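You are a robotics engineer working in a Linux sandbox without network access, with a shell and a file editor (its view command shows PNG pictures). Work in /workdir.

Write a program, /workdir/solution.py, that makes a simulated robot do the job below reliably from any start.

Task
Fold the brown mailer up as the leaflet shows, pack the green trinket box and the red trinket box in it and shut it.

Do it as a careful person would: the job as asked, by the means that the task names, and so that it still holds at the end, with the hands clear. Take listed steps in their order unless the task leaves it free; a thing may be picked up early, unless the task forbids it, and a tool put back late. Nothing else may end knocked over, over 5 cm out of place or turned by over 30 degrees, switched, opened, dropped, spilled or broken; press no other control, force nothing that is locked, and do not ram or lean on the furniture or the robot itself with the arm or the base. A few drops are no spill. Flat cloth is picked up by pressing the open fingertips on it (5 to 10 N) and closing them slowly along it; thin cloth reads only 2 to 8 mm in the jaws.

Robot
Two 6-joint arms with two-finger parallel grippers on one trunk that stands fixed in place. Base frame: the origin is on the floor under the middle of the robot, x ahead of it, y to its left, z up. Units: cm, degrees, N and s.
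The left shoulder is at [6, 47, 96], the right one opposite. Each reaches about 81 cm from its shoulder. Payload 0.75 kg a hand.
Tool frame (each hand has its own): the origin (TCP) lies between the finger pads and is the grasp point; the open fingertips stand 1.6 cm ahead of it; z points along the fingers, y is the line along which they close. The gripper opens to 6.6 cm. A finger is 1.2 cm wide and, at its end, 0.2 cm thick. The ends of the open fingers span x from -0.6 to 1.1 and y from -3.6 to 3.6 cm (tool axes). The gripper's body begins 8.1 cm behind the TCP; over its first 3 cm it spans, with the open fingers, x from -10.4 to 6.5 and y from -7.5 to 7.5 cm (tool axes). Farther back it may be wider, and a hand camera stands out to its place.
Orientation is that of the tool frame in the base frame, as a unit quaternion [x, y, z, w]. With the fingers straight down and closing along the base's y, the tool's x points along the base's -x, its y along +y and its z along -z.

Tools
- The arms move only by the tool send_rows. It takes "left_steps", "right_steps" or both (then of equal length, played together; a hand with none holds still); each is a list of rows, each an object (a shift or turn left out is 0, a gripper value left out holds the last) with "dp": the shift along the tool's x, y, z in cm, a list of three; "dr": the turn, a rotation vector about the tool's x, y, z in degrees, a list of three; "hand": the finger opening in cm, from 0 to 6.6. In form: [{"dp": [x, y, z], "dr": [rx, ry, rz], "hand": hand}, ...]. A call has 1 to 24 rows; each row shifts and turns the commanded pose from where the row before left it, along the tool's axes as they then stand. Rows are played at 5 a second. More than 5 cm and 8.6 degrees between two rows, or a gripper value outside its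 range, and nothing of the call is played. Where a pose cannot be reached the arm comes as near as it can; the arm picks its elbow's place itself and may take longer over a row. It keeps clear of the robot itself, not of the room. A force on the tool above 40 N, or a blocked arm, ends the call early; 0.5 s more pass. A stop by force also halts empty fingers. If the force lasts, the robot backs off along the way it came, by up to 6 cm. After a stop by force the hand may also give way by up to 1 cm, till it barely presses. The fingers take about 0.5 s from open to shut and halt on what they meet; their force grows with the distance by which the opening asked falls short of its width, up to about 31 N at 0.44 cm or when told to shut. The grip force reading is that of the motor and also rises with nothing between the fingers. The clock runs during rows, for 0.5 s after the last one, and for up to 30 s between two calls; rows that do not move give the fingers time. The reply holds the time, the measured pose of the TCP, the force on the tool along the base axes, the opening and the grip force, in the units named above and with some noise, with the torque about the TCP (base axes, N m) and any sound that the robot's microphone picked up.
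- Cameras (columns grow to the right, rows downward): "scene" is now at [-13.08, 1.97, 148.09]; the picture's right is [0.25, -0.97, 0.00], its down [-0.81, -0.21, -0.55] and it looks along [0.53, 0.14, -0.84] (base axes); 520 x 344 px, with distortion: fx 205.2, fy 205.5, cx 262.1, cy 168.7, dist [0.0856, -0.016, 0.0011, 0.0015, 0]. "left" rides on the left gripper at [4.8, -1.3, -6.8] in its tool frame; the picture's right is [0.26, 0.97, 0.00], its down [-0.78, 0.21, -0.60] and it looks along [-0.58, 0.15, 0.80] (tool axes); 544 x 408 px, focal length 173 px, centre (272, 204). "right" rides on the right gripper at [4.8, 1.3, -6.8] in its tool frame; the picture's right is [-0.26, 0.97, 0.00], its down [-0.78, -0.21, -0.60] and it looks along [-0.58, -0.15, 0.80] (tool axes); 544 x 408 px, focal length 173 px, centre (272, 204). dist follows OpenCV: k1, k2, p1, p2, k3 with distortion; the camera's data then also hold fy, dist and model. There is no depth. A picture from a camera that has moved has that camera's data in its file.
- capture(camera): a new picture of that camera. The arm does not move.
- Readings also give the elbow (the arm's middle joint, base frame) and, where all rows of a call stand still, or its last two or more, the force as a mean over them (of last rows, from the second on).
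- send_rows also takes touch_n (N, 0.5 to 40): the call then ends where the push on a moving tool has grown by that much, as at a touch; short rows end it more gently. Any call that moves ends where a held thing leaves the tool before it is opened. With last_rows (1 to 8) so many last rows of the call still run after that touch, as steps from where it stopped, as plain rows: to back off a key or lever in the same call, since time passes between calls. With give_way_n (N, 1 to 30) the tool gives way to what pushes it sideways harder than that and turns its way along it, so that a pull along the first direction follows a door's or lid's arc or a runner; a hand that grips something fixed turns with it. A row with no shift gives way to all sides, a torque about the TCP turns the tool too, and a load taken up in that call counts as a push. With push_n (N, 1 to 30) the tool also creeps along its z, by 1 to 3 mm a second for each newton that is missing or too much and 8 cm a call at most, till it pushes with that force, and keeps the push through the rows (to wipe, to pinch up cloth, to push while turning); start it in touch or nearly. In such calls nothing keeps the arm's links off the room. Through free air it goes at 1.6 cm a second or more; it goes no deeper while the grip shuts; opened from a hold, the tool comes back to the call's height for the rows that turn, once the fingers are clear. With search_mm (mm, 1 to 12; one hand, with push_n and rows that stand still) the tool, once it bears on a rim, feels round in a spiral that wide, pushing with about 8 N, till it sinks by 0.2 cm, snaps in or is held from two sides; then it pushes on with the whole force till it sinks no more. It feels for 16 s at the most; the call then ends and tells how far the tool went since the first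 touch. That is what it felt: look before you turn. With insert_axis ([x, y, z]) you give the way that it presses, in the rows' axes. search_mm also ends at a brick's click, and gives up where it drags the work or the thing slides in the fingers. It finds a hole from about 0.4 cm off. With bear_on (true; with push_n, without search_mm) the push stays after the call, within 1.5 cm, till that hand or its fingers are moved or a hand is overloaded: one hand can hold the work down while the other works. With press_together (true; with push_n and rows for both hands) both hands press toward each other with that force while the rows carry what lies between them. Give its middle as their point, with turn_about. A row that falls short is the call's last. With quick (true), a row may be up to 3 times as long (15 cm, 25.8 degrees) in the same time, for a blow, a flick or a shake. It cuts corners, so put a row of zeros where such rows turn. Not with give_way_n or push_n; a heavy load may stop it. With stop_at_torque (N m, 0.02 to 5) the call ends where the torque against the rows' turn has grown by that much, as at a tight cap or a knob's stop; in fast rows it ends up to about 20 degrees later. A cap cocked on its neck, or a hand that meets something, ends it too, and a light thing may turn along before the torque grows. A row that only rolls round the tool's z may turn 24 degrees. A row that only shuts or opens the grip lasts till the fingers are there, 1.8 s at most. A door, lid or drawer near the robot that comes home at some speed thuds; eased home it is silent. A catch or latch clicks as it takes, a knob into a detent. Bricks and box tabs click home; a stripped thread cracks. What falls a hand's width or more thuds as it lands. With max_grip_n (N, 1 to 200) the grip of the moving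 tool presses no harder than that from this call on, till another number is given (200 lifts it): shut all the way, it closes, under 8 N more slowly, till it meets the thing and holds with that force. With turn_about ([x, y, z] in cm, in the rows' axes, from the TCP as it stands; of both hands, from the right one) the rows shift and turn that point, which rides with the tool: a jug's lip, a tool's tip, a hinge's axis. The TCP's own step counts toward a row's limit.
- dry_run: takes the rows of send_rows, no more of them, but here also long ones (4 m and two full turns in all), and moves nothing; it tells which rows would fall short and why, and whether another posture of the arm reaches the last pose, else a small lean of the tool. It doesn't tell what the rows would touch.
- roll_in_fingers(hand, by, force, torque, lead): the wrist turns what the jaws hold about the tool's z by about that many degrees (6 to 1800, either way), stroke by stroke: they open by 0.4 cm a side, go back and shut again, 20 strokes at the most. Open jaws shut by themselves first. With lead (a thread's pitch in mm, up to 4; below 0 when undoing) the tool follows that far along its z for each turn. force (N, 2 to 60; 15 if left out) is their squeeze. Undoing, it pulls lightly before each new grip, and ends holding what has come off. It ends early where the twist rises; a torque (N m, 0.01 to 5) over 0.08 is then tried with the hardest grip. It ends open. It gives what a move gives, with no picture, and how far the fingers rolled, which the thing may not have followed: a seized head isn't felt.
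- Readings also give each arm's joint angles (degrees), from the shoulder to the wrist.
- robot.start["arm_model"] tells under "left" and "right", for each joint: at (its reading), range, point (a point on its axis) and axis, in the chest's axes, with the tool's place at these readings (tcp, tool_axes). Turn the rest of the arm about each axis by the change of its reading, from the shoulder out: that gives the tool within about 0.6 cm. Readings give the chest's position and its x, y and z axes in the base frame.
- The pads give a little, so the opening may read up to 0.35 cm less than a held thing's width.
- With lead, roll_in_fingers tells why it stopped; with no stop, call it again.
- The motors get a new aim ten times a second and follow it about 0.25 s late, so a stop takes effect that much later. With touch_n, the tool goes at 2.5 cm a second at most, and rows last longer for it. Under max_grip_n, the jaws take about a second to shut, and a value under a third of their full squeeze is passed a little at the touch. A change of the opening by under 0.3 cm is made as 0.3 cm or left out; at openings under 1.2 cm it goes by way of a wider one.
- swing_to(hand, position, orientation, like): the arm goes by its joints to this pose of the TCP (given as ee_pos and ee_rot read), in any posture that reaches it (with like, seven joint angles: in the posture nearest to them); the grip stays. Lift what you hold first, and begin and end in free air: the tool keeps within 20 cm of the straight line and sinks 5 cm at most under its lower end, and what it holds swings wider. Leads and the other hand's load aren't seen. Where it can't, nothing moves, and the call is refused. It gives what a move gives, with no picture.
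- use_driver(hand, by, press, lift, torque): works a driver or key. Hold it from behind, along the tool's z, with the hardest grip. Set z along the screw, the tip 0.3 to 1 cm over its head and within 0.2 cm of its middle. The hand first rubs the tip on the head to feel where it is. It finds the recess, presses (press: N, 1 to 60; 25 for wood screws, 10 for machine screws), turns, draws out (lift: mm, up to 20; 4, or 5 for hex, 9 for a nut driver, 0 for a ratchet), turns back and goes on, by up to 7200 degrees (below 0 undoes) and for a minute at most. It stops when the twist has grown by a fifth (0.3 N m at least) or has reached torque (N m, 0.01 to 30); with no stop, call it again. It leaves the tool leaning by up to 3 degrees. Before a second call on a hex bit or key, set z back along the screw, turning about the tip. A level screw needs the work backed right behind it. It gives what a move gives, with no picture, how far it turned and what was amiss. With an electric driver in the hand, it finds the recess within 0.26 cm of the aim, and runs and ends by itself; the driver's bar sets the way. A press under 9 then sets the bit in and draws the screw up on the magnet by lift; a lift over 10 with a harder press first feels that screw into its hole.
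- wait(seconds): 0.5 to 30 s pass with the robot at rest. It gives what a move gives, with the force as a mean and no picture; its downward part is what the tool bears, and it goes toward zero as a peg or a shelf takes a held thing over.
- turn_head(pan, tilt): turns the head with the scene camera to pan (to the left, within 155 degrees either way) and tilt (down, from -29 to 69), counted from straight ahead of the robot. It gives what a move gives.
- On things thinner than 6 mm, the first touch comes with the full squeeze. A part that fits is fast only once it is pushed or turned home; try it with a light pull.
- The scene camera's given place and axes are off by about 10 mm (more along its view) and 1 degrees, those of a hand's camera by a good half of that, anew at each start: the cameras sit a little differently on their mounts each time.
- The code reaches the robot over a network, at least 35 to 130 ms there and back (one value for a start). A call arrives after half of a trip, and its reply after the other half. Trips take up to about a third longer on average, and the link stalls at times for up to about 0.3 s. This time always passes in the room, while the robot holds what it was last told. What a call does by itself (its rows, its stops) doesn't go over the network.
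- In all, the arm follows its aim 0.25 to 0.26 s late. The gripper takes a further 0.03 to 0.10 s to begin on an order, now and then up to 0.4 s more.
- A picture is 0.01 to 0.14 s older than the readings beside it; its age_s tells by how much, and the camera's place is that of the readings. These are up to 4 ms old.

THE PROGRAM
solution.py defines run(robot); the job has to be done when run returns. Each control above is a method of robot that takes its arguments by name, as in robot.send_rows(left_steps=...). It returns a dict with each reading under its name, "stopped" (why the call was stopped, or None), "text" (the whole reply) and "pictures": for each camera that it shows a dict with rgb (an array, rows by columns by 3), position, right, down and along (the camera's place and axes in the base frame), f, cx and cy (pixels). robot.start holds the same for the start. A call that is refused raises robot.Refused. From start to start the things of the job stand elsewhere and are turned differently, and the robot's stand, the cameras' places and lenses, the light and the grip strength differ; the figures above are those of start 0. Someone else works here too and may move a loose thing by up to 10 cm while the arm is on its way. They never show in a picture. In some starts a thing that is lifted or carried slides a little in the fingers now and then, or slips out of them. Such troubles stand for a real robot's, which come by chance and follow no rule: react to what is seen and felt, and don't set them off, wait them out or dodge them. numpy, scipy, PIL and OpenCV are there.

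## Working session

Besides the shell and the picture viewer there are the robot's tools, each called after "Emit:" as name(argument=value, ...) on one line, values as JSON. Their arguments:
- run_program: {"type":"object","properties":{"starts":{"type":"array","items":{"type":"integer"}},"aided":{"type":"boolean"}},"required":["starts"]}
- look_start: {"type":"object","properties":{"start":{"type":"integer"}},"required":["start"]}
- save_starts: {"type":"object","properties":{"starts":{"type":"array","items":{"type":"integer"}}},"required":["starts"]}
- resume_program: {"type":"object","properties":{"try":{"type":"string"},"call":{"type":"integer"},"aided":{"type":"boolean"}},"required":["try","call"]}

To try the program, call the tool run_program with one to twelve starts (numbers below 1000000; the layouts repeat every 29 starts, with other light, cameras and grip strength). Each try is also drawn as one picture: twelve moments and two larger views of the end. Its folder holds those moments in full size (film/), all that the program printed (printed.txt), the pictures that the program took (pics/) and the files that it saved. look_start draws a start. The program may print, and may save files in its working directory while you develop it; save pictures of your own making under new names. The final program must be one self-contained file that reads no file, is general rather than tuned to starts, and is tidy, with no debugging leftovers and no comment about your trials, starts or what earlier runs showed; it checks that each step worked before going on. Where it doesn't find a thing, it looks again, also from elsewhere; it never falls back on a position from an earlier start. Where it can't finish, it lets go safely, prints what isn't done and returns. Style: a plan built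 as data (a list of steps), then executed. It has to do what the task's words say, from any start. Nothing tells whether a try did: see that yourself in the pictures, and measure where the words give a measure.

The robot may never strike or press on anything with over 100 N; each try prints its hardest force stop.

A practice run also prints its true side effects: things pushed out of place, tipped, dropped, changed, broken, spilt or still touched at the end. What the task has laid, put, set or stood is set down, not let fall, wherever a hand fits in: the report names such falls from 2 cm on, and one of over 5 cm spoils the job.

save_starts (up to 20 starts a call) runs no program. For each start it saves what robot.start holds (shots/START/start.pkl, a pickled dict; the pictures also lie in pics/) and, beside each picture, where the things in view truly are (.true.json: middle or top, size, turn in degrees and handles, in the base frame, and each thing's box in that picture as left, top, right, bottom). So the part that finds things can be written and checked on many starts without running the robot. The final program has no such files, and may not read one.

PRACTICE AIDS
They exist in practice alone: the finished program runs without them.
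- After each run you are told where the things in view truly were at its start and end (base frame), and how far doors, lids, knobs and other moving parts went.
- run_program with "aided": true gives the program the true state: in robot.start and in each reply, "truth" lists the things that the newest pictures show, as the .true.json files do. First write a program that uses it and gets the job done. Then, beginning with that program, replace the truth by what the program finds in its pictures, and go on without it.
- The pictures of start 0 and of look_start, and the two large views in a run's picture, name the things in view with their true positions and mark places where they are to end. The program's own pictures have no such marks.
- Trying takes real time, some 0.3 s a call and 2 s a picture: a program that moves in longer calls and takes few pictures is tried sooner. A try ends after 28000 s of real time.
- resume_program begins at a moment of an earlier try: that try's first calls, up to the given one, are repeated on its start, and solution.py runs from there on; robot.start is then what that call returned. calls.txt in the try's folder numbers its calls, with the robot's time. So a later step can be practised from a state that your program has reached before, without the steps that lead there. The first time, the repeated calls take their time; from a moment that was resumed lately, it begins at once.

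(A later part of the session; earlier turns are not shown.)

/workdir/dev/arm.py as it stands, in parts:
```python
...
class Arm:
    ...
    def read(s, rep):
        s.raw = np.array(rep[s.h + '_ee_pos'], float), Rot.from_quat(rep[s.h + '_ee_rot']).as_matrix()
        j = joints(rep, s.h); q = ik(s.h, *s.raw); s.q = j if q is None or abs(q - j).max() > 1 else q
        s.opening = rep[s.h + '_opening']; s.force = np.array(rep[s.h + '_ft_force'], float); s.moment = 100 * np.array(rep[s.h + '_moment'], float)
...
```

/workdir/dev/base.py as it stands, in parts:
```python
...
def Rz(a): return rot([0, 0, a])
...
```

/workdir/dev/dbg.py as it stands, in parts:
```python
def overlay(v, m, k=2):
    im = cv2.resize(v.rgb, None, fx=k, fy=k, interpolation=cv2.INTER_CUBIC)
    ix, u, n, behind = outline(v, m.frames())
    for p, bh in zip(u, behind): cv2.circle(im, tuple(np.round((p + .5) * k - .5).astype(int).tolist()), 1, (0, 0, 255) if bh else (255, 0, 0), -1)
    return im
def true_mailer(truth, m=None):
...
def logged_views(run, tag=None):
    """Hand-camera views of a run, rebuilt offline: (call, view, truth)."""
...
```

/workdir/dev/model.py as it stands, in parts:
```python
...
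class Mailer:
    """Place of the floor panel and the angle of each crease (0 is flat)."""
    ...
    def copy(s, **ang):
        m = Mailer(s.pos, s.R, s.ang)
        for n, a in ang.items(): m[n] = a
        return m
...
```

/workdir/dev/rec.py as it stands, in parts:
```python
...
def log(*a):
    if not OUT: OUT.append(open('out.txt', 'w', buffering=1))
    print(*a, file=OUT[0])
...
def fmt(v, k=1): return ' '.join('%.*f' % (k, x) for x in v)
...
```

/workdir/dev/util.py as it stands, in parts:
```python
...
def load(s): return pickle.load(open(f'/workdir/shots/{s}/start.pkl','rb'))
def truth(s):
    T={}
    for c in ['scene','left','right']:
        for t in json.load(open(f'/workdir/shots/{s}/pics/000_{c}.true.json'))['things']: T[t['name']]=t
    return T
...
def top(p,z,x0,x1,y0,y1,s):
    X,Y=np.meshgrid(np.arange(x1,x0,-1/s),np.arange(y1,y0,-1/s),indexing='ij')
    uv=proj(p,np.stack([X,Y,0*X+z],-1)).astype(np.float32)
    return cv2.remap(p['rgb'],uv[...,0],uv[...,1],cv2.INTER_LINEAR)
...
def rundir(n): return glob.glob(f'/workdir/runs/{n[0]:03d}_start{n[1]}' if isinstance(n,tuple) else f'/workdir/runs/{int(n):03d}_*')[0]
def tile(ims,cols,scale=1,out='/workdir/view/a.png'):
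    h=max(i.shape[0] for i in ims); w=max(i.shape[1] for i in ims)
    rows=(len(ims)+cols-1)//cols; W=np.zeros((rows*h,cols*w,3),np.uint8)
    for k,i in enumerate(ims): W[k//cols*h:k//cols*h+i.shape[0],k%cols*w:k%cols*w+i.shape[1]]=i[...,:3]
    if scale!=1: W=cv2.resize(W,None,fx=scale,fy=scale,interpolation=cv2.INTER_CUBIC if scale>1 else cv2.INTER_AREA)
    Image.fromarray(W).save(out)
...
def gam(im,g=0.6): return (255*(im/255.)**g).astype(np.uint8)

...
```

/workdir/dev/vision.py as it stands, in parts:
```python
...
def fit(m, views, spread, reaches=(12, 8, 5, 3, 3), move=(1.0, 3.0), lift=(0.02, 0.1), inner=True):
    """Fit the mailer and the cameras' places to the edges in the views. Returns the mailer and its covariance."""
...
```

```bash
cd /workdir/dev; cat vision.py scene.py rec.py dbg.py setup.py common.py e11.py e12.py e13.py util.py lib.py; cat ../build.sh
```

```text
FINGER = np.array([[1.491, 1.47, -1.5], [0.863, 0.174, 1.516], [0.863, 0, 1.516], [-0.096, 0, 1.491], [-1.675, 0.429, -3.0]])
def sample(img, uv):
    uv = np.asarray(uv, np.float32); flat = uv.reshape(-1, uv.shape[-2], 2) if uv.ndim > 2 else uv[None]
    out = cv2.remap(img, flat[..., 0], flat[..., 1], cv2.INTER_LINEAR, borderMode=cv2.BORDER_REPLICATE)
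    return out.reshape(uv.shape[:-1] + img.shape[2:])
def ramp(x, a, b): return np.clip((x - a) / (b - a), 0, 1)
def chroma(rgb):
    g = np.log(cv2.GaussianBlur(rgb.astype(np.float32), (0, 0), 0.7) + 4)
    return np.dstack([g[..., 0] - g[..., 1], g[..., 1] - g[..., 2]])

class View:
    """A picture with the place of its camera."""
    def __init__(s, pic, eye, axes):
        s.rgb = pic['rgb']; s.eye = np.array(eye, float); s.axes = np.array(axes, float)
        s.f = np.array([pic['f'], pic.get('fy', pic['f'])]); s.c = np.array([pic['cx'], pic['cy']]) - 0.5
        s.dist = pic.get('dist'); s.eye0, s.axes0 = s.eye.copy(), s.axes.copy()
        s.info = np.diag(1 / np.array([1.5] * 3 + [4.0] * 3) ** 2)
        s.img = cv2.GaussianBlur(s.rgb.astype(np.float32), (0, 0), 0.5); s.hidden = np.zeros(s.rgb.shape[:2], np.uint8)
    def project(s, X):
        x = (np.asarray(X) - s.eye) @ s.axes; u = x[..., :2] / np.maximum(x[..., 2:], 0.05)
        if s.dist is not None:
            k1, k2, p1, p2, k3 = s.dist; a, b = u[..., 0], u[..., 1]; r = np.minimum(a * a + b * b, 3.0); k = 1 + r * (k1 + r * (k2 + r * k3))
            u = np.stack([a * k + 2 * p1 * a * b + p2 * (r + 2 * a * a), b * k + p1 * (r + 2 * b * b) + 2 * p2 * a * b], -1)
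        return s.c + s.f * u
    def classify(s, tint=(0, 0)):
        c = chroma(s.rgb) - np.array(tint, np.float32); lum = s.img.mean(-1); seen = 1.0 - s.hidden
        card = ramp(c[..., 0], 0.0, 0.1) * ramp(c[..., 1], 0.03, 0.12) * ramp(c[..., 0], 0.7, 0.55) * ramp(lum, 8, 16)
        green = ramp(c[..., 0], -0.1, -0.25) * ramp(c[..., 1], -0.12, -0.04) * ramp(lum, 8, 14)
        pale = ramp(lum, 85, 110) * ramp(c[..., 0], 0.12, 0.05)
        s.kind = (np.dstack([card, np.maximum(green, pale), green]) * seen[..., None]).astype(np.float32)
    def inside(s, u, margin=4):
        h, w = s.rgb.shape[:2]
        return (u[..., 0] > margin) & (u[..., 0] < w - 1 - margin) & (u[..., 1] > margin) & (u[..., 1] < h - 1 - margin)

def rim_points(frames, ix):
    R, t = frames[:2]; k = RIM_OWNER[ix]
    return np.einsum('nij,nj->ni', R[k], RIM[ix]) + t[k]
def outline(v, frames):
    """The card's visible contour: rim numbers, pixels, outward normals and whether more card lies behind."""
    R = frames[0][RIM_OWNER]; X = rim_points(frames, slice(None)); d = X - v.eye; z = d @ v.axes[:, 2]
    out = np.einsum('nij,nj->ni', R, RIM_OUT); up = R[:, :, 2] * RIM_FACE[:, None]; u = v.project(X)
    ix = np.flatnonzero(((d * out).sum(1) * (d * up).sum(1) < 0) & (z > 1.5) & v.inside(u))
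    X, d, z, u, out, up = X[ix], d[ix], z[ix], u[ix], out[ix], up[ix]
    tang = np.cross(up, out); side = np.cross(d, tang); side /= np.linalg.norm(side, axis=1)[:, None] + 1e-9
    side *= np.sign((side * (out + up)).sum(1))[:, None]
    t2 = v.project(X + 0.02 * tang) - u; length = np.linalg.norm(t2, axis=1) + 1e-9; n = np.c_[t2[:, 1], -t2[:, 0]] / length[:, None]
    n *= np.sign((n * (v.project(X + 0.02 * side) - u)).sum(1))[:, None]
    px = (z / v.f[0])[:, None]; rays = np.vstack([d, d + side * px * 2.5])
    depth, panel = cast(frames, v.eye, rays); m = len(ix); dist = np.linalg.norm(d, axis=1)
    gap = (depth[m:] - 1) * dist; behind = np.isfinite(gap)
    ok = ((depth[:m] - 1) * dist > -0.25) & (gap > 0.7) & (length > 0.04)
    return ix[ok], u[ok], n[ok], behind[ok]
def find_edges(v, frames, reach, inner=True):
    ix, u, n, behind = outline(v, frames)
    if not inner: ix, u, n, behind = ix[~behind], u[~behind], n[~behind], behind[~behind]
    if len(ix) == 0: return ix, u, n, np.zeros(0)
    s = np.arange(-reach - 3, reach + 4.0); P = u[:, None] + n[:, None] * s[:, None]; t = np.c_[-n[:, 1], n[:, 0]][:, None]
    rgb = sum(sample(v.img, P + k * t) for k in (-1.2, 0, 1.2)) / 3; kind = sample(v.kind, P) * v.inside(P, 0)[..., None]
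    before = lambda a: (a[:, 1:-5] + a[:, 2:-4]) / 2; after = lambda a: (a[:, 4:-2] + a[:, 5:-1]) / 2
    card, back = kind[..., 0], kind[..., 1]; lum = np.log(rgb.mean(-1) + 6)
    step = abs(after(lum) - before(lum)); both = np.minimum(before(card), after(card))
    score = np.where(behind[:, None], both * step / (step + 0.1), before(card) * after(back))
    score = score * (1 - 0.4 * (s[3:-3] / (reach + 0.5)) ** 2); k = score.argmax(1); i = np.arange(len(k))
    win = rgb[i[:, None], k[:, None] + np.arange(7)]; dc = win[:, 5:].mean(1) - win[:, :2].mean(1)
    g = np.maximum((np.diff(win, axis=1) * dc[:, None]).sum(-1), 0); g = np.maximum(g - 0.15 * g.max(1, keepdims=True), 0)
    off = s[k + 3] + (g * (np.arange(6) - 2.5)).sum(1) / (g.sum(1) + 1e-6)
    w = np.where(behind, 0.3 * ramp(score[i, k], 0.25, 0.6), ramp(score[i, k], 0.25, 0.6)); ok = w > 0
    return ix[ok], (u + n * off[:, None])[ok], n[ok], w[ok]

def fit(m, views, spread, reaches=(12, 8, 5, 3, 3), move=(1.0, 3.0), lift=(0.02, 0.1), inner=True):
    """Fit the mailer and the cameras' places to the edges in the views. Returns the mailer and its covariance."""
    m0, m = m, m.copy(); n = len(NAMES); size = 5 + n + 6 * len(views); deg = math.pi / 180
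    sd = np.r_[move[0], move[0], lift[0], lift[1], lift[1], move[1], [spread.get(k, spread.get('*', 0.01)) for k in NAMES[1:]]]
    for reach in reaches:
        frames = m.frames(); found = [find_edges(v, frames, reach, inner and reach < 9) for v in views]
        for it in range(3):
            frames = m.frames(); H = np.zeros((size, size)); g = np.zeros(size); own = np.arange(5 + n)
            H[own, own] = 1 / sd ** 2; g[own] = np.r_[m.pos - m0.pos, rv(m.R @ m0.R.T), (m.ang - m0.ang)[1:]] / sd ** 2
            for j, (v, (ix, target, normal, w)) in enumerate(zip(views, found)):
                cam = 5 + n + 6 * j + np.arange(6); H[np.ix_(cam, cam)] += v.info
                g[cam] += v.info @ np.r_[v.eye - v.eye0, rv(v.axes @ v.axes0.T)]
                v.support = 0.0; v.hits = np.zeros(n)
                if len(ix) == 0: continue
                X = rim_points(frames, ix); u = v.project(X); r = ((u - target) * normal).sum(1)
                G = np.stack([((v.project(X + 0.01 * e) - u) * normal).sum(1) * 100 for e in np.eye(3)], 1)
                hinge = (np.cross(X[:, None] - frames[3][None, 1:], G[:, None]) * frames[2][None, 1:]).sum(-1) * LINEAGE[RIM_OWNER[ix], 1:]
                J = np.c_[G, np.cross(X - m.pos, G) * deg, hinge * deg, -G, -np.cross(X - v.eye, G) * deg]
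                scale = max(0.8, reach / 3.5); W = w / (1 + (r / scale) ** 2) ** 2 / (1.2 * scale ** 0.5) ** 2
                both = np.r_[own, cam]; H[np.ix_(both, both)] += J.T @ (J * W[:, None]); g[both] += J.T @ (W * r)
                v.hits = np.bincount(RIM_OWNER[ix], w * (abs(r) < 1.2), n); v.support = float(v.hits.sum())
            d = -np.linalg.solve(H, g)
            m.pos += d[:3]; m.R = rot(d[3:6]) @ m.R; m.ang[1:] += d[6:5 + n]
            for v, e in zip(views, d[5 + n:].reshape(-1, 6)):
                v.eye = v.eye + e[:3]; v.axes = rot(e[3:]) @ v.axes
    return m, np.linalg.inv(H)

def head_view(pic):
    v = View(pic, pic['position'], np.column_stack([pic['right'], pic['down'], pic['along']])); v.classify()
    v.info = np.diag(1 / np.repeat([1.2, 1.2], 3) ** 2)
    return v
def from_above(v, image, centre, yaw, half, cell=0.5, height=TABLE_Z):
    """The image laid out on a level plane, and the place of each of its cells."""
    u = np.arange(-half, half + 0.01, cell); X = np.r_[centre[:2], height] + np.dstack([*np.meshgrid(u, u), 0 * np.add.outer(u, u)]) @ Rz(yaw).T
    uv = v.project(X); seen = v.inside(uv, 0) & ((X - v.eye) @ v.axes[:, 2] > 1)
    return sample(image, uv) * (seen[..., None] if image.ndim == 3 else seen), X
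def find_leaflet(v, near):
    """The leaflet's slanting board as a box, from where its white foot meets the green table."""
    lum = v.img.mean(-1); green = v.kind[..., 2]; table = np.percentile(lum[green > 0.8], 75); c = chroma(v.rgb)
    white = ramp(lum / table, 0.95, 1.15) * ramp(c[..., 0], -0.2, -0.1) * ramp(c[..., 1], 0.25, 0.15); best = (0, None, None)
    for yaw in range(-85, -5, 2):
        (G, X), (W, _) = (from_above(v, im.astype(np.float32), near, yaw, 62) for im in (green, white))
        edge = np.roll(np.maximum(G, np.roll(G, 2, 0)), 1, 0) * np.roll(W, -1, 0)
        score = cv2.blur(edge, (84, 1)); d = X - np.r_[near[:2], TABLE_Z]; score *= (np.linalg.norm(d, axis=2) < 48) & (d @ Rz(yaw)[:, 1] > 5)
        k = np.unravel_index(score.argmax(), score.shape)
        if score[k] > best[0]: best = score[k], X[k], yaw
    if best[0] < 0.35: return None
    x, back, _ = Rz(best[2]).T; up = back * sind(30) + UP * cosd(30); n = np.cross(x, up); log('leaflet', best)
    return best[1] + up * 16 - n * 8, np.column_stack([x, up, n]), np.array([23.0, 16, 8])

import pickle
np.set_printoptions(precision=2, suppress=True, linewidth=200)
LOG = []; OUT = []
def log(*a):
    if not OUT: OUT.append(open('out.txt', 'w', buffering=1))
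    print(*a, file=OUT[0])
def record(rig, rep, tag):
    LOG.append((tag, {k: v for k, v in rep.items() if k != 'text'}, {a.h: {k: (v.copy() if hasattr(v, 'copy') else v) for k, v in a.__dict__.items()} for a in rig.arms}))
def save_log(): pickle.dump(LOG, open('log.pkl', 'wb'))
SHORT = {'front wall': 'F', 'back wall': 'B', 'lid': 'L', 'tuck flap': 'T'}
for _s in ('left', 'right'):
    for _n, _a in [('front ear', 'fe'), ('back ear', 'be'), ('outer wall', 'o'), ('wall top', 't'), ('inner wall', 'i'), ('lid wing', 'w')]:
        SHORT[_s + ' ' + _n] = _s[0] + _a
def truth_now(): return LOG[-1][1].get('truth', [])
def angles():
    T = {t['name'].replace('brown mailer', '').strip() or 'floor': t for t in truth_now()}
    s = ' '.join('%s=%.0f' % (SHORT[n], t['now']) for n, t in sorted(T.items()) if n in SHORT and abs(t['now']) > 0.7)
    if 'floor' in T: s += ' |%s %.0f' % (fmt(T['floor']['centre'][:2]), T['floor']['yaw']) + (' t%d' % T['floor']['tilt'] if T['floor']['tilt'] else '')
    return s
def fmt(v, k=1): return ' '.join('%.*f' % (k, x) for x in v)
def show(rig, a, m, tag=''):
    p, R = a.pose(); g, G = a.pose(a.goal); o = m.pos * [1, 1, 0] + TABLE_Z * UP
    log('%s %s#%d [%s] e[%s] F[%s] M[%s] o%.2f g%.0f' % (tag, a.h[0], BASE[0] + len(LOG) - 1, fmt((p - o) @ m.R), fmt((p - g) @ m.R), fmt(a.force @ m.R, 0), fmt(a.moment @ m.R, 0), a.opening, rig.last[a.h + '_grip_force']), angles(), *[v for k, v in rig.last.items() if 'sound' in k or 'hear' in k])
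def trace(rig, a, tag='', shoot=False):
    if shoot or TRACE: rig.picture('scene')
    show(rig, a, WORLD[0].m, tag)
TRACE = []

def overlay(v, m, k=2):
    im = cv2.resize(v.rgb, None, fx=k, fy=k, interpolation=cv2.INTER_CUBIC)
    ix, u, n, behind = outline(v, m.frames())
    for p, bh in zip(u, behind): cv2.circle(im, tuple(np.round((p + .5) * k - .5).astype(int).tolist()), 1, (0, 0, 255) if bh else (255, 0, 0), -1)
    return im
def true_mailer(truth, m=None):
    T = {t['name'].replace('brown mailer', '').strip() or 'floor': t for t in truth}
    m = Mailer([0, 0, 0], np.eye(3)) if m is None else m.copy()
    if 'floor' in T: m.pos = np.r_[T['floor']['centre'][:2], TABLE_Z + THICK / 2]; m.R = Rz(T['floor']['yaw'])
    for n, t in T.items():
        if n in SHORT: m[SHORT[n]] = t['now']
    if 'floor' in T and T['floor']['tilt'] == 0:
        fl = [(np.array(t['centre'][:2]), n) for n, t in T.items() if n in SHORT and not np.any(abs(m.ang[LINEAGE[IDX[SHORT[n]]]]) > 1)]
        if len(fl) > 3:
            CEN = dict(F=(0, -8.3), B=(0, 8.3), L=(0, 16.44), T=(0, 24.2), rfe=(10.46, -8.17), rbe=(10.46, 8.17), ro=(11, 0), rt=(13.98, 0), ri=(16.9, 0), rw=(9.13, 16.55))
            CEN.update({'l' + k[1:]: (-x, y) for k, (x, y) in list(CEN.items()) if k[0] == 'r'})
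            A = np.array([complex(*CEN[SHORT[n]]) for p, n in fl] + [0]); B = np.array([complex(*p) for p, n in fl] + [complex(*m.pos[:2])])
            r = ((B - B.mean()) * np.conj(A - A.mean())).sum(); r /= abs(r); c = B.mean() - r * A.mean()
            m.pos[:2] = c.real, c.imag; m.R = Rz(np.degrees(np.angle(r)))
    return m
def leaflet_box(a, b):
    a, b = np.r_[a, TABLE_Z], np.r_[b, TABLE_Z]; x = unit(b - a); back = np.cross(UP, x); up = back * sind(30) + UP * cosd(30); n = np.cross(x, up)
    return (a + b) / 2 + up * 16 - n * 8, np.column_stack([x, up, n]), np.array([21.5, 16, 8])
def true_things(world):
    T = {t['name']: t for t in truth_now()}
    for n in ('green', 'red'):
        t = T.get(n + ' trinket box')
        if t: world.things[n] = np.array(t['centre']), Rz(t['yaw']), np.array(t['size']) / 2
def fake_rig(run, call=0):
    class Robot: start = pickle.load(open(rundir(run) + '/log.pkl', 'rb'))[call][1]
    return Rig(Robot)
def logged_views(run, tag=None):
    """Hand-camera views of a run, rebuilt offline: (call, view, truth)."""
    out = []
    for i, (t, rep, arms) in enumerate(pickle.load(open(rundir(run) + '/log.pkl', 'rb'))):
        if 'left_ee_pos' in rep or (tag is not None and t != tag): continue
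        for h, pic in rep.get('pictures', {}).items():
            if h == 'scene': continue
            a = Arm(h); a.__dict__.update(arms[h]); out.append((i, Rig.view(None, a, pic), rep.get('truth'))); out[-1][1].tag = t
    return out
TRUE0 = []
def truth_update(rig, world, shoot=True):
    """Angles from the truth; the place from how the truth has changed."""
    if shoot: rig.picture('scene')
    t = true_mailer(truth_now(), TRUE0[-1] if TRUE0 else None); m = world.m.copy(); m.ang = t.ang.copy()
    if TRUE0: m.pos = m.pos + t.pos - TRUE0[-1].pos; m.R = t.R @ TRUE0[-1].R.T @ m.R
    TRUE0.append(t); world.m = m
    return m

def stance(h, p, lean, swing, spin):
    """Tool axes at p: leaning away from the shoulder, swung to the left of that, and spun about the fingers."""
    d = np.asarray(p) - SH[h]
    return Rz(math.degrees(math.atan2(d[1], d[0]))) @ rot([swing, -lean, 0]) @ np.diag([-1.0, 1, -1]) @ Rz(spin)
def park(rig, a):
    p = np.array([33, 30 * -SIGN[a.h], 104.0]); rig.move(a, [(p, stance(a.h, p, 10, 0, 0))], straight=False)
def setup(rig, m):
    for a in rig.arms[::-1]:
        q = a.q.copy(); p, R = chain(a.h, q)[:2]
        if q[0] < 0: q[5] += 20 - q[0]; q[0] = 20
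        else: q = ik(a.h, p + [0, 0, 2], R)
        rig.swing(a, q); log('swing', a.h, a.q - q)
    views = []
    for a in rig.arms:
        park(rig, rig.other(a)); s = SIGN[a.h]; shots = []
        for k, (lean, swing, spin, high) in enumerate(((10, 0, 0, 16), (35, -20, 60, 11), (20, 20, 110, 14), (40, 5, 10, 9), (25, 22, -60, 12), (15, -22, -110, 13))):
            for extra in range(0, 45, 5):
                R = stance(a.h, m.pos, lean + extra, s * swing, s * spin); C = R @ a.cam_R
                look = unit(C[:, 2] - 0.45 * C[:, 1]); look = unit(look + np.array([0, 0, -1.0]))
                p = m.pos + m.R @ [0, 3, 0] - look * (high + 6) / -look[2] - R @ (a.cam_p - TIP)
                p[2] = max(p[2], TABLE_Z + 9); p[0] = max(p[0], 30); p[:2] -= max(0, p[:2] @ [0.7, 0.7] - 44) * np.array([0.7, 0.7]); q = a.solve(p, R)
                if q is not None and q[1] < 64 and q[4] > 18: break
            else: continue
            rig.move(a, [(p, R, (6.6, 4.0)[k % 2])], straight=False); log('free', a.h, a.q - a.goal, a.side); rig.settle(a, 0.3, 1)
            shots.append((a.opening, rig.view(a, tag='cal')))
        find_mount(a, shots)
        for o, v in shots: v.hidden = finger_mask(a, v, o); v.classify()
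        views += [v for o, v in shots]
    m, good = calibrate(rig, m, views); log(good)
    return m
def dump_state(rig, m):
    return repr(({a.h: {k: np.asarray(getattr(a, k)).tolist() for k in ('zero', 'base', 'tip', 'cam_p', 'cam_R', 'sag', 'side', 'load', 'goal')} | {'cmd': [x.tolist() for x in a.cmd]} for a in rig.arms}, m.pos.tolist(), m.R.tolist(), m.ang.tolist()))
def checkpoint(rig, m, name):
    open('state_%s_%d.txt' % (name, BASE[0] + len(LOG) - 1), 'w').write(dump_state(rig, m))
BASE = [0]
def restore(rig):
    BASE[0], (arms, pos, R, ang) = RESUME
    for a in rig.arms:
        for k, v in arms[a.h].items(): setattr(a, k, tuple(np.array(x) for x in v) if k == 'cmd' else np.array(v))
    return Mailer(pos, R, ang)
def begin(robot):
    rig = Rig(robot); m = restore(rig); w = World(m); WORLD.append(w); truth_update(rig, w); true_things(w); w.things['leaflet'] = leaflet_box((36.9, 46.2), (75, 28.5))
    return rig, w
def run(robot):
    try: main(*begin(robot))
    finally: save_log()
def ratchet(rig, w, a, name, spot, d0, reach, side, flip, tilts):
    for stage, tilt in enumerate(tilts):
        m = w.m; d = m.R @ d0; e = np.cross(UP, d); f = m.at('floor', *spot[stage], THICK / 2); th = m[name]
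        R = rot(side[stage] * d) @ frame(-UP, y=flip * d); o = min(6.5, max(3, reach * cosd(th) + 1.0 + 0.02 * th))
        if stage == 0:
            R = rot(-2.6 * e) @ R; go_to(rig, w, a, Mark(f - toe(R, d, o) + 2.5 * UP, R, o, m)); stand(rig, a, f, d, R, o, 18)
        else:
            go_to(rig, w, a, Mark(f - toe(R, d, o) + (2 + reach * sind(th)) * UP, R, o, m)); rig.move(a, [on_toe(f + 0.7 * UP, d, R, o)], speed=1.2); rig.settle(a)
            rig.move(a, [on_toe(f - 0.1 * UP, d, R, o, 14)], speed=0.3); trace(rig, a, 'land', True)
        for k in range(4):
            before = a.opening; p, R = a.pose(); f = p + toe(R, d, a.opening); a.goal = a.q.copy(); o = max(0, a.opening - (0.9, 1.6)[stage > 0])
            load = wrench(-18 * UP, 0.8 * d) if stage == 0 else on_toe(f, d, R, o, 18, 10)[3]
            rig.play({a: [(a.solve(*on_toe(f, d, R, a.opening + (o - a.opening) * t)[:2]), 0, load) for t in (0.3, 0.65, 1)]}, max_grip_n=20); trace(rig, a, 'shut', True)
            if rig.last[a.h + '_grip_force'] > 15: break
        rock(rig, a, d, tilt, 16, 22, a.opening - 0.6 if stage == 0 else None); trace(rig, a, 'top', True); rig.view(a, tag='t')
        p, R = a.pose(); a.goal = a.q.copy(); o = min(6.5, a.opening + 1.0) if a.opening > 1 else 3.6; f = p + toe(R, d, a.opening)
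        rig.move(a, [on_toe(f, d, R, a.opening + (o - a.opening) * t, 6, hand=a.opening + (o - a.opening) * t) for t in (0.25, 0.5, 0.75, 1)]); trace(rig, a, 'open', True)
        R2 = rot(-min(tilt, 25) * e) @ R; rig.move(a, [(on_toe(f, d, R, o)[0] - 2.5 * R[:, 2], R), (on_toe(f, d, R2, o)[0] + 6 * UP, R2)], speed=1.5); truth_update(rig, w); trace(rig, a, 'free'); rig.view(a, tag='t')
        checkpoint(rig, w.m, name + str(stage))
def run(robot):
    try:
        rig = Rig(robot); m = restore(rig); w = World(m); WORLD.append(w); truth_update(rig, w); true_things(w); w.things['leaflet'] = leaflet_box((36.9, 46.2), (75, 28.5))
        for x in rig.arms: park(rig, x)
        a = rig.left; d = m.R[:, 1]; f = m.at('floor', -2.5, -5.3, 0)
        flip = min((1, -1), key=lambda s: max(reach_cost(a, f, rot(t * np.cross(UP, d)) @ frame(-UP, y=s * d)) for t in (0, 20, 45)))
        ratchet(rig, w, a, 'F', [(-2.5, -5.35), (-2.5, -5.4), (-2.5, -5.3), (-2.5, -5.3)], np.array([0, 1.0, 0]), 5.32, (0, 0, 0, 0), flip, (55, 55, 22, 32))
        robot.wait(seconds=20); truth_update(rig, w); log(angles())
    finally:
        save_log()
def run(robot):
    try:
        rig = Rig(robot); m = restore(rig); w = World(m); WORLD.append(w); truth_update(rig, w); true_things(w); w.things['leaflet'] = leaflet_box((36.9, 46.2), (75, 28.5))
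        a = rig.left; d = m.R[:, 1]; e = np.cross(UP, d); f = m.at('floor', -2.5, -2.3, THICK / 2); R = frame(-UP, y=d * np.sign(a.pose()[1][:, 1] @ d)); o = 6.5
        go_to(rig, w, a, Mark(f - toe(R, d, o) + 6 * UP, R, o, m)); rig.move(a, [on_toe(f + 0.7 * UP, d, R, o)], speed=1.2); rig.settle(a)
        rig.move(a, [on_toe(f - 0.1 * UP, d, R, o, 14)], speed=0.3); trace(rig, a, 'land', True)
        def shut(o, N):
            p, R = a.pose(); f = p + toe(R, d, a.opening); a.goal = a.q.copy(); o0 = a.opening
            rig.move(a, [on_toe(f, d, R, o0 + (o - o0) * t, N, 20, o0 + (o - o0) * t) for t in (0.33, 0.67, 1)], max_grip_n=200); trace(rig, a, 'shut', True)
        shut(5.0, 18); shut(3.8, 18)
        for t in (20, 40, 55): rock(rig, a, d, t, 20, 25); trace(rig, a, 'top', True)
        for o in (2.8, 2.0, 1.4, 0.8, 0): shut(o, 27)
        rig.view(a, tag='t')
        for o in (2.0, 3.5): shut(o, 20)
        rock(rig, a, d, 20, 16, 10); shut(5, 14); shut(6.5, 14); p, R = a.pose(); rig.move(a, [(p + 7 * UP, R)]); truth_update(rig, w); trace(rig, a, 'free'); checkpoint(rig, w.m, 'F')
    finally:
        save_log()
def main(rig, w):
    m = w.m; a = rig.left; spots = [(0.1 * abs(x - 3), x, y) for x in (1, 3, 5) for y in (-1, 2)]
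    a, marks, hold = plan_pair(rig, w, list(ear_options(rig, a, m, 'lfe')), spots); b = rig.other(a)
    go_to(rig, w, a, marks[0]); hold_down(rig, w, b, hold, 20); trace(rig, b, 'hold')
    rig.move(a, [marks[1]], speed=1.5); follow(rig, a, marks[2:], each=2)
    drive(rig, a, marks[-1].p, marks[-1].R, marks[-1].load, unit(marks[-1].load)); trace(rig, a, 'end', True); rig.view(a, tag='t')
    back = [k for k in marks[2:-1] if k.m['lfe'] > 60][::-1]
    rig.move(a, [(k.p, k.R) for k in back] + [(back[-1].p + 5 * UP, back[-1].R)], speed=1.5); let_go(rig, b, hold); truth_update(rig, w); trace(rig, a, 'free'); rig.view(a, tag='t'); rig.view(b, tag='t')
    checkpoint(rig, w.m, 'ear')
import pickle,json,numpy as np,cv2
from PIL import Image
def load(s): return pickle.load(open(f'/workdir/shots/{s}/start.pkl','rb'))
def truth(s):
    T={}
    for c in ['scene','left','right']:
        for t in json.load(open(f'/workdir/shots/{s}/pics/000_{c}.true.json'))['things']: T[t['name']]=t
    return T
def proj(p,X):
    X=np.asarray(X,float)-p['position']; x=X@p['right'];y=X@p['down'];z=X@p['along']
    z=np.where(z>1e-3,z,1e-3);x=x/z;y=y/z
    if 'dist' in p:
        k1,k2,p1,p2,k3=p['dist']; r=x*x+y*y; f=1+k1*r+k2*r*r+k3*r**3
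        f=np.where(r>4,100,f)
        x,y=x*f+2*p1*x*y+p2*(r+2*x*x),y*f+p1*(r+2*y*y)+2*p2*x*y
    return np.stack([p['cx']+p['f']*x,p['cy']+p.get('fy',p['f'])*y],-1)
def top(p,z,x0,x1,y0,y1,s):
    X,Y=np.meshgrid(np.arange(x1,x0,-1/s),np.arange(y1,y0,-1/s),indexing='ij')
    uv=proj(p,np.stack([X,Y,0*X+z],-1)).astype(np.float32)
    return cv2.remap(p['rgb'],uv[...,0],uv[...,1],cv2.INTER_LINEAR)
import glob
def rundir(n): return glob.glob(f'/workdir/runs/{n[0]:03d}_start{n[1]}' if isinstance(n,tuple) else f'/workdir/runs/{int(n):03d}_*')[0]
def tile(ims,cols,scale=1,out='/workdir/view/a.png'):
    h=max(i.shape[0] for i in ims); w=max(i.shape[1] for i in ims)
    rows=(len(ims)+cols-1)//cols; W=np.zeros((rows*h,cols*w,3),np.uint8)
    for k,i in enumerate(ims): W[k//cols*h:k//cols*h+i.shape[0],k%cols*w:k%cols*w+i.shape[1]]=i[...,:3]
    if scale!=1: W=cv2.resize(W,None,fx=scale,fy=scale,interpolation=cv2.INTER_CUBIC if scale>1 else cv2.INTER_AREA)
    Image.fromarray(W).save(out)
def rpic(f):
    p={k:(np.array(v) if isinstance(v,list) else v) for k,v in json.load(open(f[:-4]+'.json')).items()}; p['rgb']=np.array(Image.open(f).convert('RGB')); p['name']=f.split('/')[-1][:-4]; return p
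def pics(n): return [rpic(f) for f in sorted(glob.glob(rundir(n)+'/pics/*.png'))]
def gam(im,g=0.6): return (255*(im/255.)**g).astype(np.uint8)

def shots(n,tag=None):
    out=[];last=None
    for t,rep,cmd in pickle.load(open(rundir(n)+'/log.pkl','rb')):
        if 'left_ee_pos' in rep: last=rep
        for c,p in rep.get('pictures',{}).items():
            if tag is None or t==tag: out.append(dict(p,cam=c,rep=last,tag=t,truth=rep.get('truth')))
    return out
import sys; sys.path.insert(0,'/workdir/dev')
from util import *
for f in ('base','kin','model','vision','arm','plan','scene','fold','nip','push','rec','dbg','setup'): exec(compile(open(f'/workdir/dev/{f}.py').read(),f,'exec'))
OUT.append(sys.stdout)
#!/bin/bash
# usage: build.sh main.py [statefile]
cd /workdir/dev; cat base.py kin.py model.py vision.py arm.py plan.py scene.py fold.py nip.py push.py rec.py dbg.py setup.py common.py $EXTRA > ../solution.py
if [ -n "$2" ]; then n=$(basename $2 .txt); echo "RESUME = (${n##*_}, $(cat ../$2))" >> ../solution.py; echo "resume at call ${n##*_}"; fi
cat $1 >> ../solution.py; python3 -m py_compile ../solution.py
```

View /workdir/start0/pics/000_scene.png

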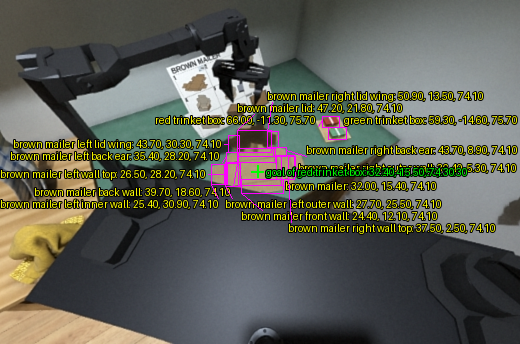

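```bash
cd /workdir
cat > /tmp/a.py <<'EOF'
exec(open('/workdir/dev/lib.py').read())
import os
for s in sorted(int(x) for x in os.listdir('/workdir/shots')):
    T=truth(s); m=true_mailer(T.values())
    o=[n for n in T if 'mailer' not in n and 'goal' not in n]
    st=load(s)
    print(s, fmt(m.pos[:2],0), '%.0f'%m.yaw, '|', ' | '.join('%s %s %.0f'%(n[:5],fmt(T[n]['centre'][:2],0),T[n]['yaw']) for n in o), '| L',fmt(st['left_ee_pos'],0),'R',fmt(st['right_ee_pos'],0))
EOF
python3 /tmp/a.py
```

```text
0 32 15 -67 | green 59 -15 26 | red t 66 -11 26 | L 36 21 106 R 27 -63 97
1 31 19 -78 | green 54 -1 164 | red t 46 1 164 | L 45 31 102 R 29 -3 105
2 30 10 -62 | green 62 -6 151 | red t 56 -3 151 | L 37 20 102 R 33 -12 98
3 33 12 -45 | green 58 -15 42 | red t 63 -10 42 | L 31 17 106 R 26 -64 97
4 37 14 -76 | green 57 -11 76 | red t 59 -4 76 | L 32 16 104 R 27 -63 100
5 41 11 -22 | green 67 -14 -135 | red t 62 -20 -135 | L 37 19 97 R 32 -72 105
6 33 15 -78 | green 64 -10 -176 | red t 56 -11 -176 | L 32 16 103 R 27 -63 98
7 33 4 -42 | green 56 -11 -50 | red t 61 -17 -50 | L 28 9 106 R 35 -23 104
8 35 16 -57 | green 60 -8 -73 | red t 62 -15 -73 | L 36 21 99 R 27 -63 106
9 34 6 -43 | green 60 -11 89 | red t 60 -3 89 | goods 60 -7 89 | L 27 11 106 R 38 -18 98
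10 26 15 -33 | green 64 8 -127 | red t 59 2 -127 | L 46 31 98 R 28 -4 104
11 37 12 -34 | green 59 -14 93 | red t 59 -7 93 | L 35 22 107 R 27 -10 106
12 37 13 -26 | green 55 -4 -101 | red t 54 -12 -101 | goods 55 -8 -101 | L 35 24 106 R 34 -10 94
13 34 19 -46 | green 62 -10 100 | red t 61 -3 100 | L 36 22 105 R 29 -61 104
14 35 16 -82 | green 66 -9 -162 | red t 59 -11 -162 | L 31 17 106 R 27 -63 104
15 28 10 -20 | green 54 -13 120 | red t 51 -6 120 | L 33 14 99 R 33 -13 101
16 29 9 -21 | green 54 -9 89 | red t 54 -2 89 | goods 54 -5 89 | L 31 17 105 R 38 -16 98
17 29 6 -45 | green 64 -16 79 | red t 65 -9 79 | L 37 19 100 R 25 -66 98
18 42 11 -63 | green 60 -16 34 | red t 66 -12 34 | L 33 13 100 R 37 -20 97
19 32 19 -23 | green 55 -1 -149 | red t 48 -5 -149 | goods 52 -3 -149 | L 38 31 100 R 35 -3 99
20 30 7 -53 | green 58 -7 -83 | red t 59 -14 -83 | L 38 18 99 R 32 -16 106
21 36 6 -39 | green 66 -14 -166 | red t 58 -15 -166 | L 34 10 100 R 36 -22 104
22 31 14 -18 | green 62 -9 -62 | red t 65 -15 -62 | L 30 18 107 R 27 -63 105
23 32 16 -19 | green 60 -8 158 | red t 53 -6 158 | L 41 31 99 R 33 -11 104
24 31 9 -64 | green 62 -5 -113 | red t 59 -12 -113 | L 31 18 107 R 26 -64 107
25 31 8 -23 | green 58 -0 -119 | red t 55 -7 -119 | L 36 22 107 R 34 -10 104
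26 30 20 -54 | green 60 -11 110 | red t 58 -4 110 | goods 59 -7 110 | L 42 34 107 R 34 -9 100
27 30 14 -66 | green 51 2 -74 | red t 53 -5 -74 | L 40 27 97 R 28 -6 94
28 31 14 -19 | green 58 -12 132 | red t 53 -7 132 | L 39 23 97 R 28 -7 107
```

```bash
cd /workdir; cat > /tmp/a.py <<'EOF'
exec(open('/workdir/dev/lib.py').read())
ims=[]
for s in (1,3,4,5,7,10,15,18,19,24,27,26):
    p=load(s)['pictures']['scene']; im=np.ascontiguousarray(gam(top(p,74,10,80,-45,55,3.6),0.7))
    P=lambda x,y:(int((55-y)*3.6),int((80-x)*3.6))
    for x in (20,40,60): cv2.line(im,P(x,55),P(x,-45),(255,255,0),1)
    for y in (-20,0,20,40): cv2.line(im,P(10,y),P(80,y),(255,255,0) if y else (255,0,0),1)
    cv2.putText(im,str(s),(5,20),0,0.7,(255,255,255),2); ims.append(im)
tile(ims,4)
EOF
python3 /tmp/a.py
```

```text
(no output)
```

View /workdir/view/a.png

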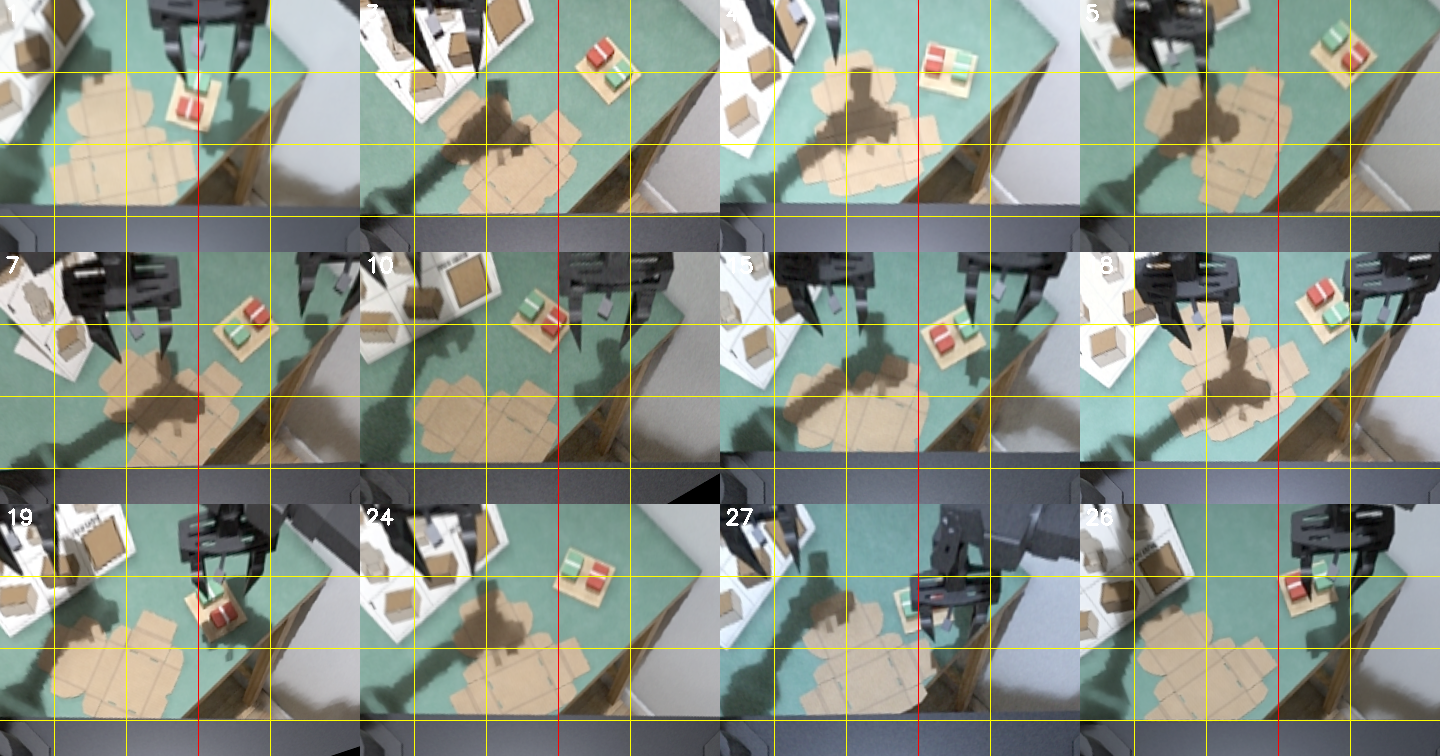

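```bash
cd /workdir; cat > /tmp/a.py <<'EOF'
exec(open('/workdir/dev/lib.py').read())
import time
arms,pos,R,ang=eval(open('/workdir/runs/007_start4/state_cal_35.txt').read()); m0=Mailer(pos,R,ang)
log7=pickle.load(open(rundir(7)+'/log.pkl','rb')); t0=true_mailer(log7[0][1]['truth'])
print(m0,t0)
ims=[];rng=np.random.default_rng(0)
for run in (18,19):
  for i,v,tr in logged_views(run,'t'):
    L=pickle.load(open(rundir(run)+'/log.pkl','rb'))
    j=max(k for k in range(i) if 'scene' in L[k][1].get('pictures',{}) and 'left_ee_pos' not in L[k][1])
    t=true_mailer(L[j][1]['truth']); m=t.copy(); m.pos=m0.pos+t.pos-t0.pos; m.R=t.R@t0.R.T@m0.R
    g=m.copy(F=m['F']+8); g.pos=g.pos+[.6,-.5,0]; g.R=Rz(3)@g.R
    t1=time.time(); f,C=fit(g,[v],{'F':10,'lfe':10,'rfe':10,'*':1})
    print(run,i,'true',m,' fit',f,'sd',np.sqrt(np.diag(C))[[0,1,5,6]],int(v.support),'%.1fs'%(time.time()-t1))
    ims.append(gam(overlay(v,f,1),0.8))
tile(ims[1::2][:6],3)
EOF
python3 /tmp/a.py
```

```text
 | [36.06 13.56 74.14] -75.3  | [36.84 13.6  74.14] -76.2
18 24 true F=58 | [35.65 13.41 74.14] -75.7  fit F=58 | [35.7  13.43 74.14] -75.2 sd [0.17 0.12 0.45 1.7 ] 67 0.0s
18 29 true F=26 | [37.36 14.   74.14] -75.0  fit F=27 | [37.5  14.11 74.14] -75.1 sd [0.14 0.14 0.29 1.8 ] 91 0.0s
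18 42 true F=82 | [36.87 13.86 74.14] -75.3  fit F=89 | [36.71 13.87 74.14] -74.1 sd [0.2  0.12 0.53 2.03] 65 0.0s
18 47 true F=40 | [37.24 14.08 74.14] -75.7  fit F=41 | [37.29 14.15 74.14] -75.6 sd [0.15 0.14 0.29 1.55] 106 0.0s
18 59 true F=106 | [36.31 13.94 74.14] -75.5  fit F=111 lfe=-2 | [36.71 13.23 74.14] -75.3 sd [0.14 0.15 0.43 0.97] 31 0.0s
18 64 true F=54 | [37.22 14.32 74.14] -75.6  fit F=53 rfe=-2 | [37.34 14.51 74.14] -75.4 sd [0.16 0.14 0.28 1.07] 118 0.0s
18 81 true F=115 | [36.29 14.06 74.14] -76.1  fit F=123 lfe=-3 | [36.61 13.4  74.14] -75.9 sd [0.14 0.15 0.43 0.72] 29 0.0s
18 86 true F=59 | [37.34 14.25 74.14] -76.8  fit F=77 rfe=6 | [37.78 14.5  74.14] -76.7 sd [0.24 0.15 0.37 2.16] 53 0.0s
19 32 true F=159 lfe=-70 rfe=-70 | [37.33 14.41 74.14] -78.9  fit F=168 lfe=-71 rfe=-71 | [37.59 13.88 74.14] -78.2 sd [0.15 0.13 0.35 1.13] 65 0.0s
```

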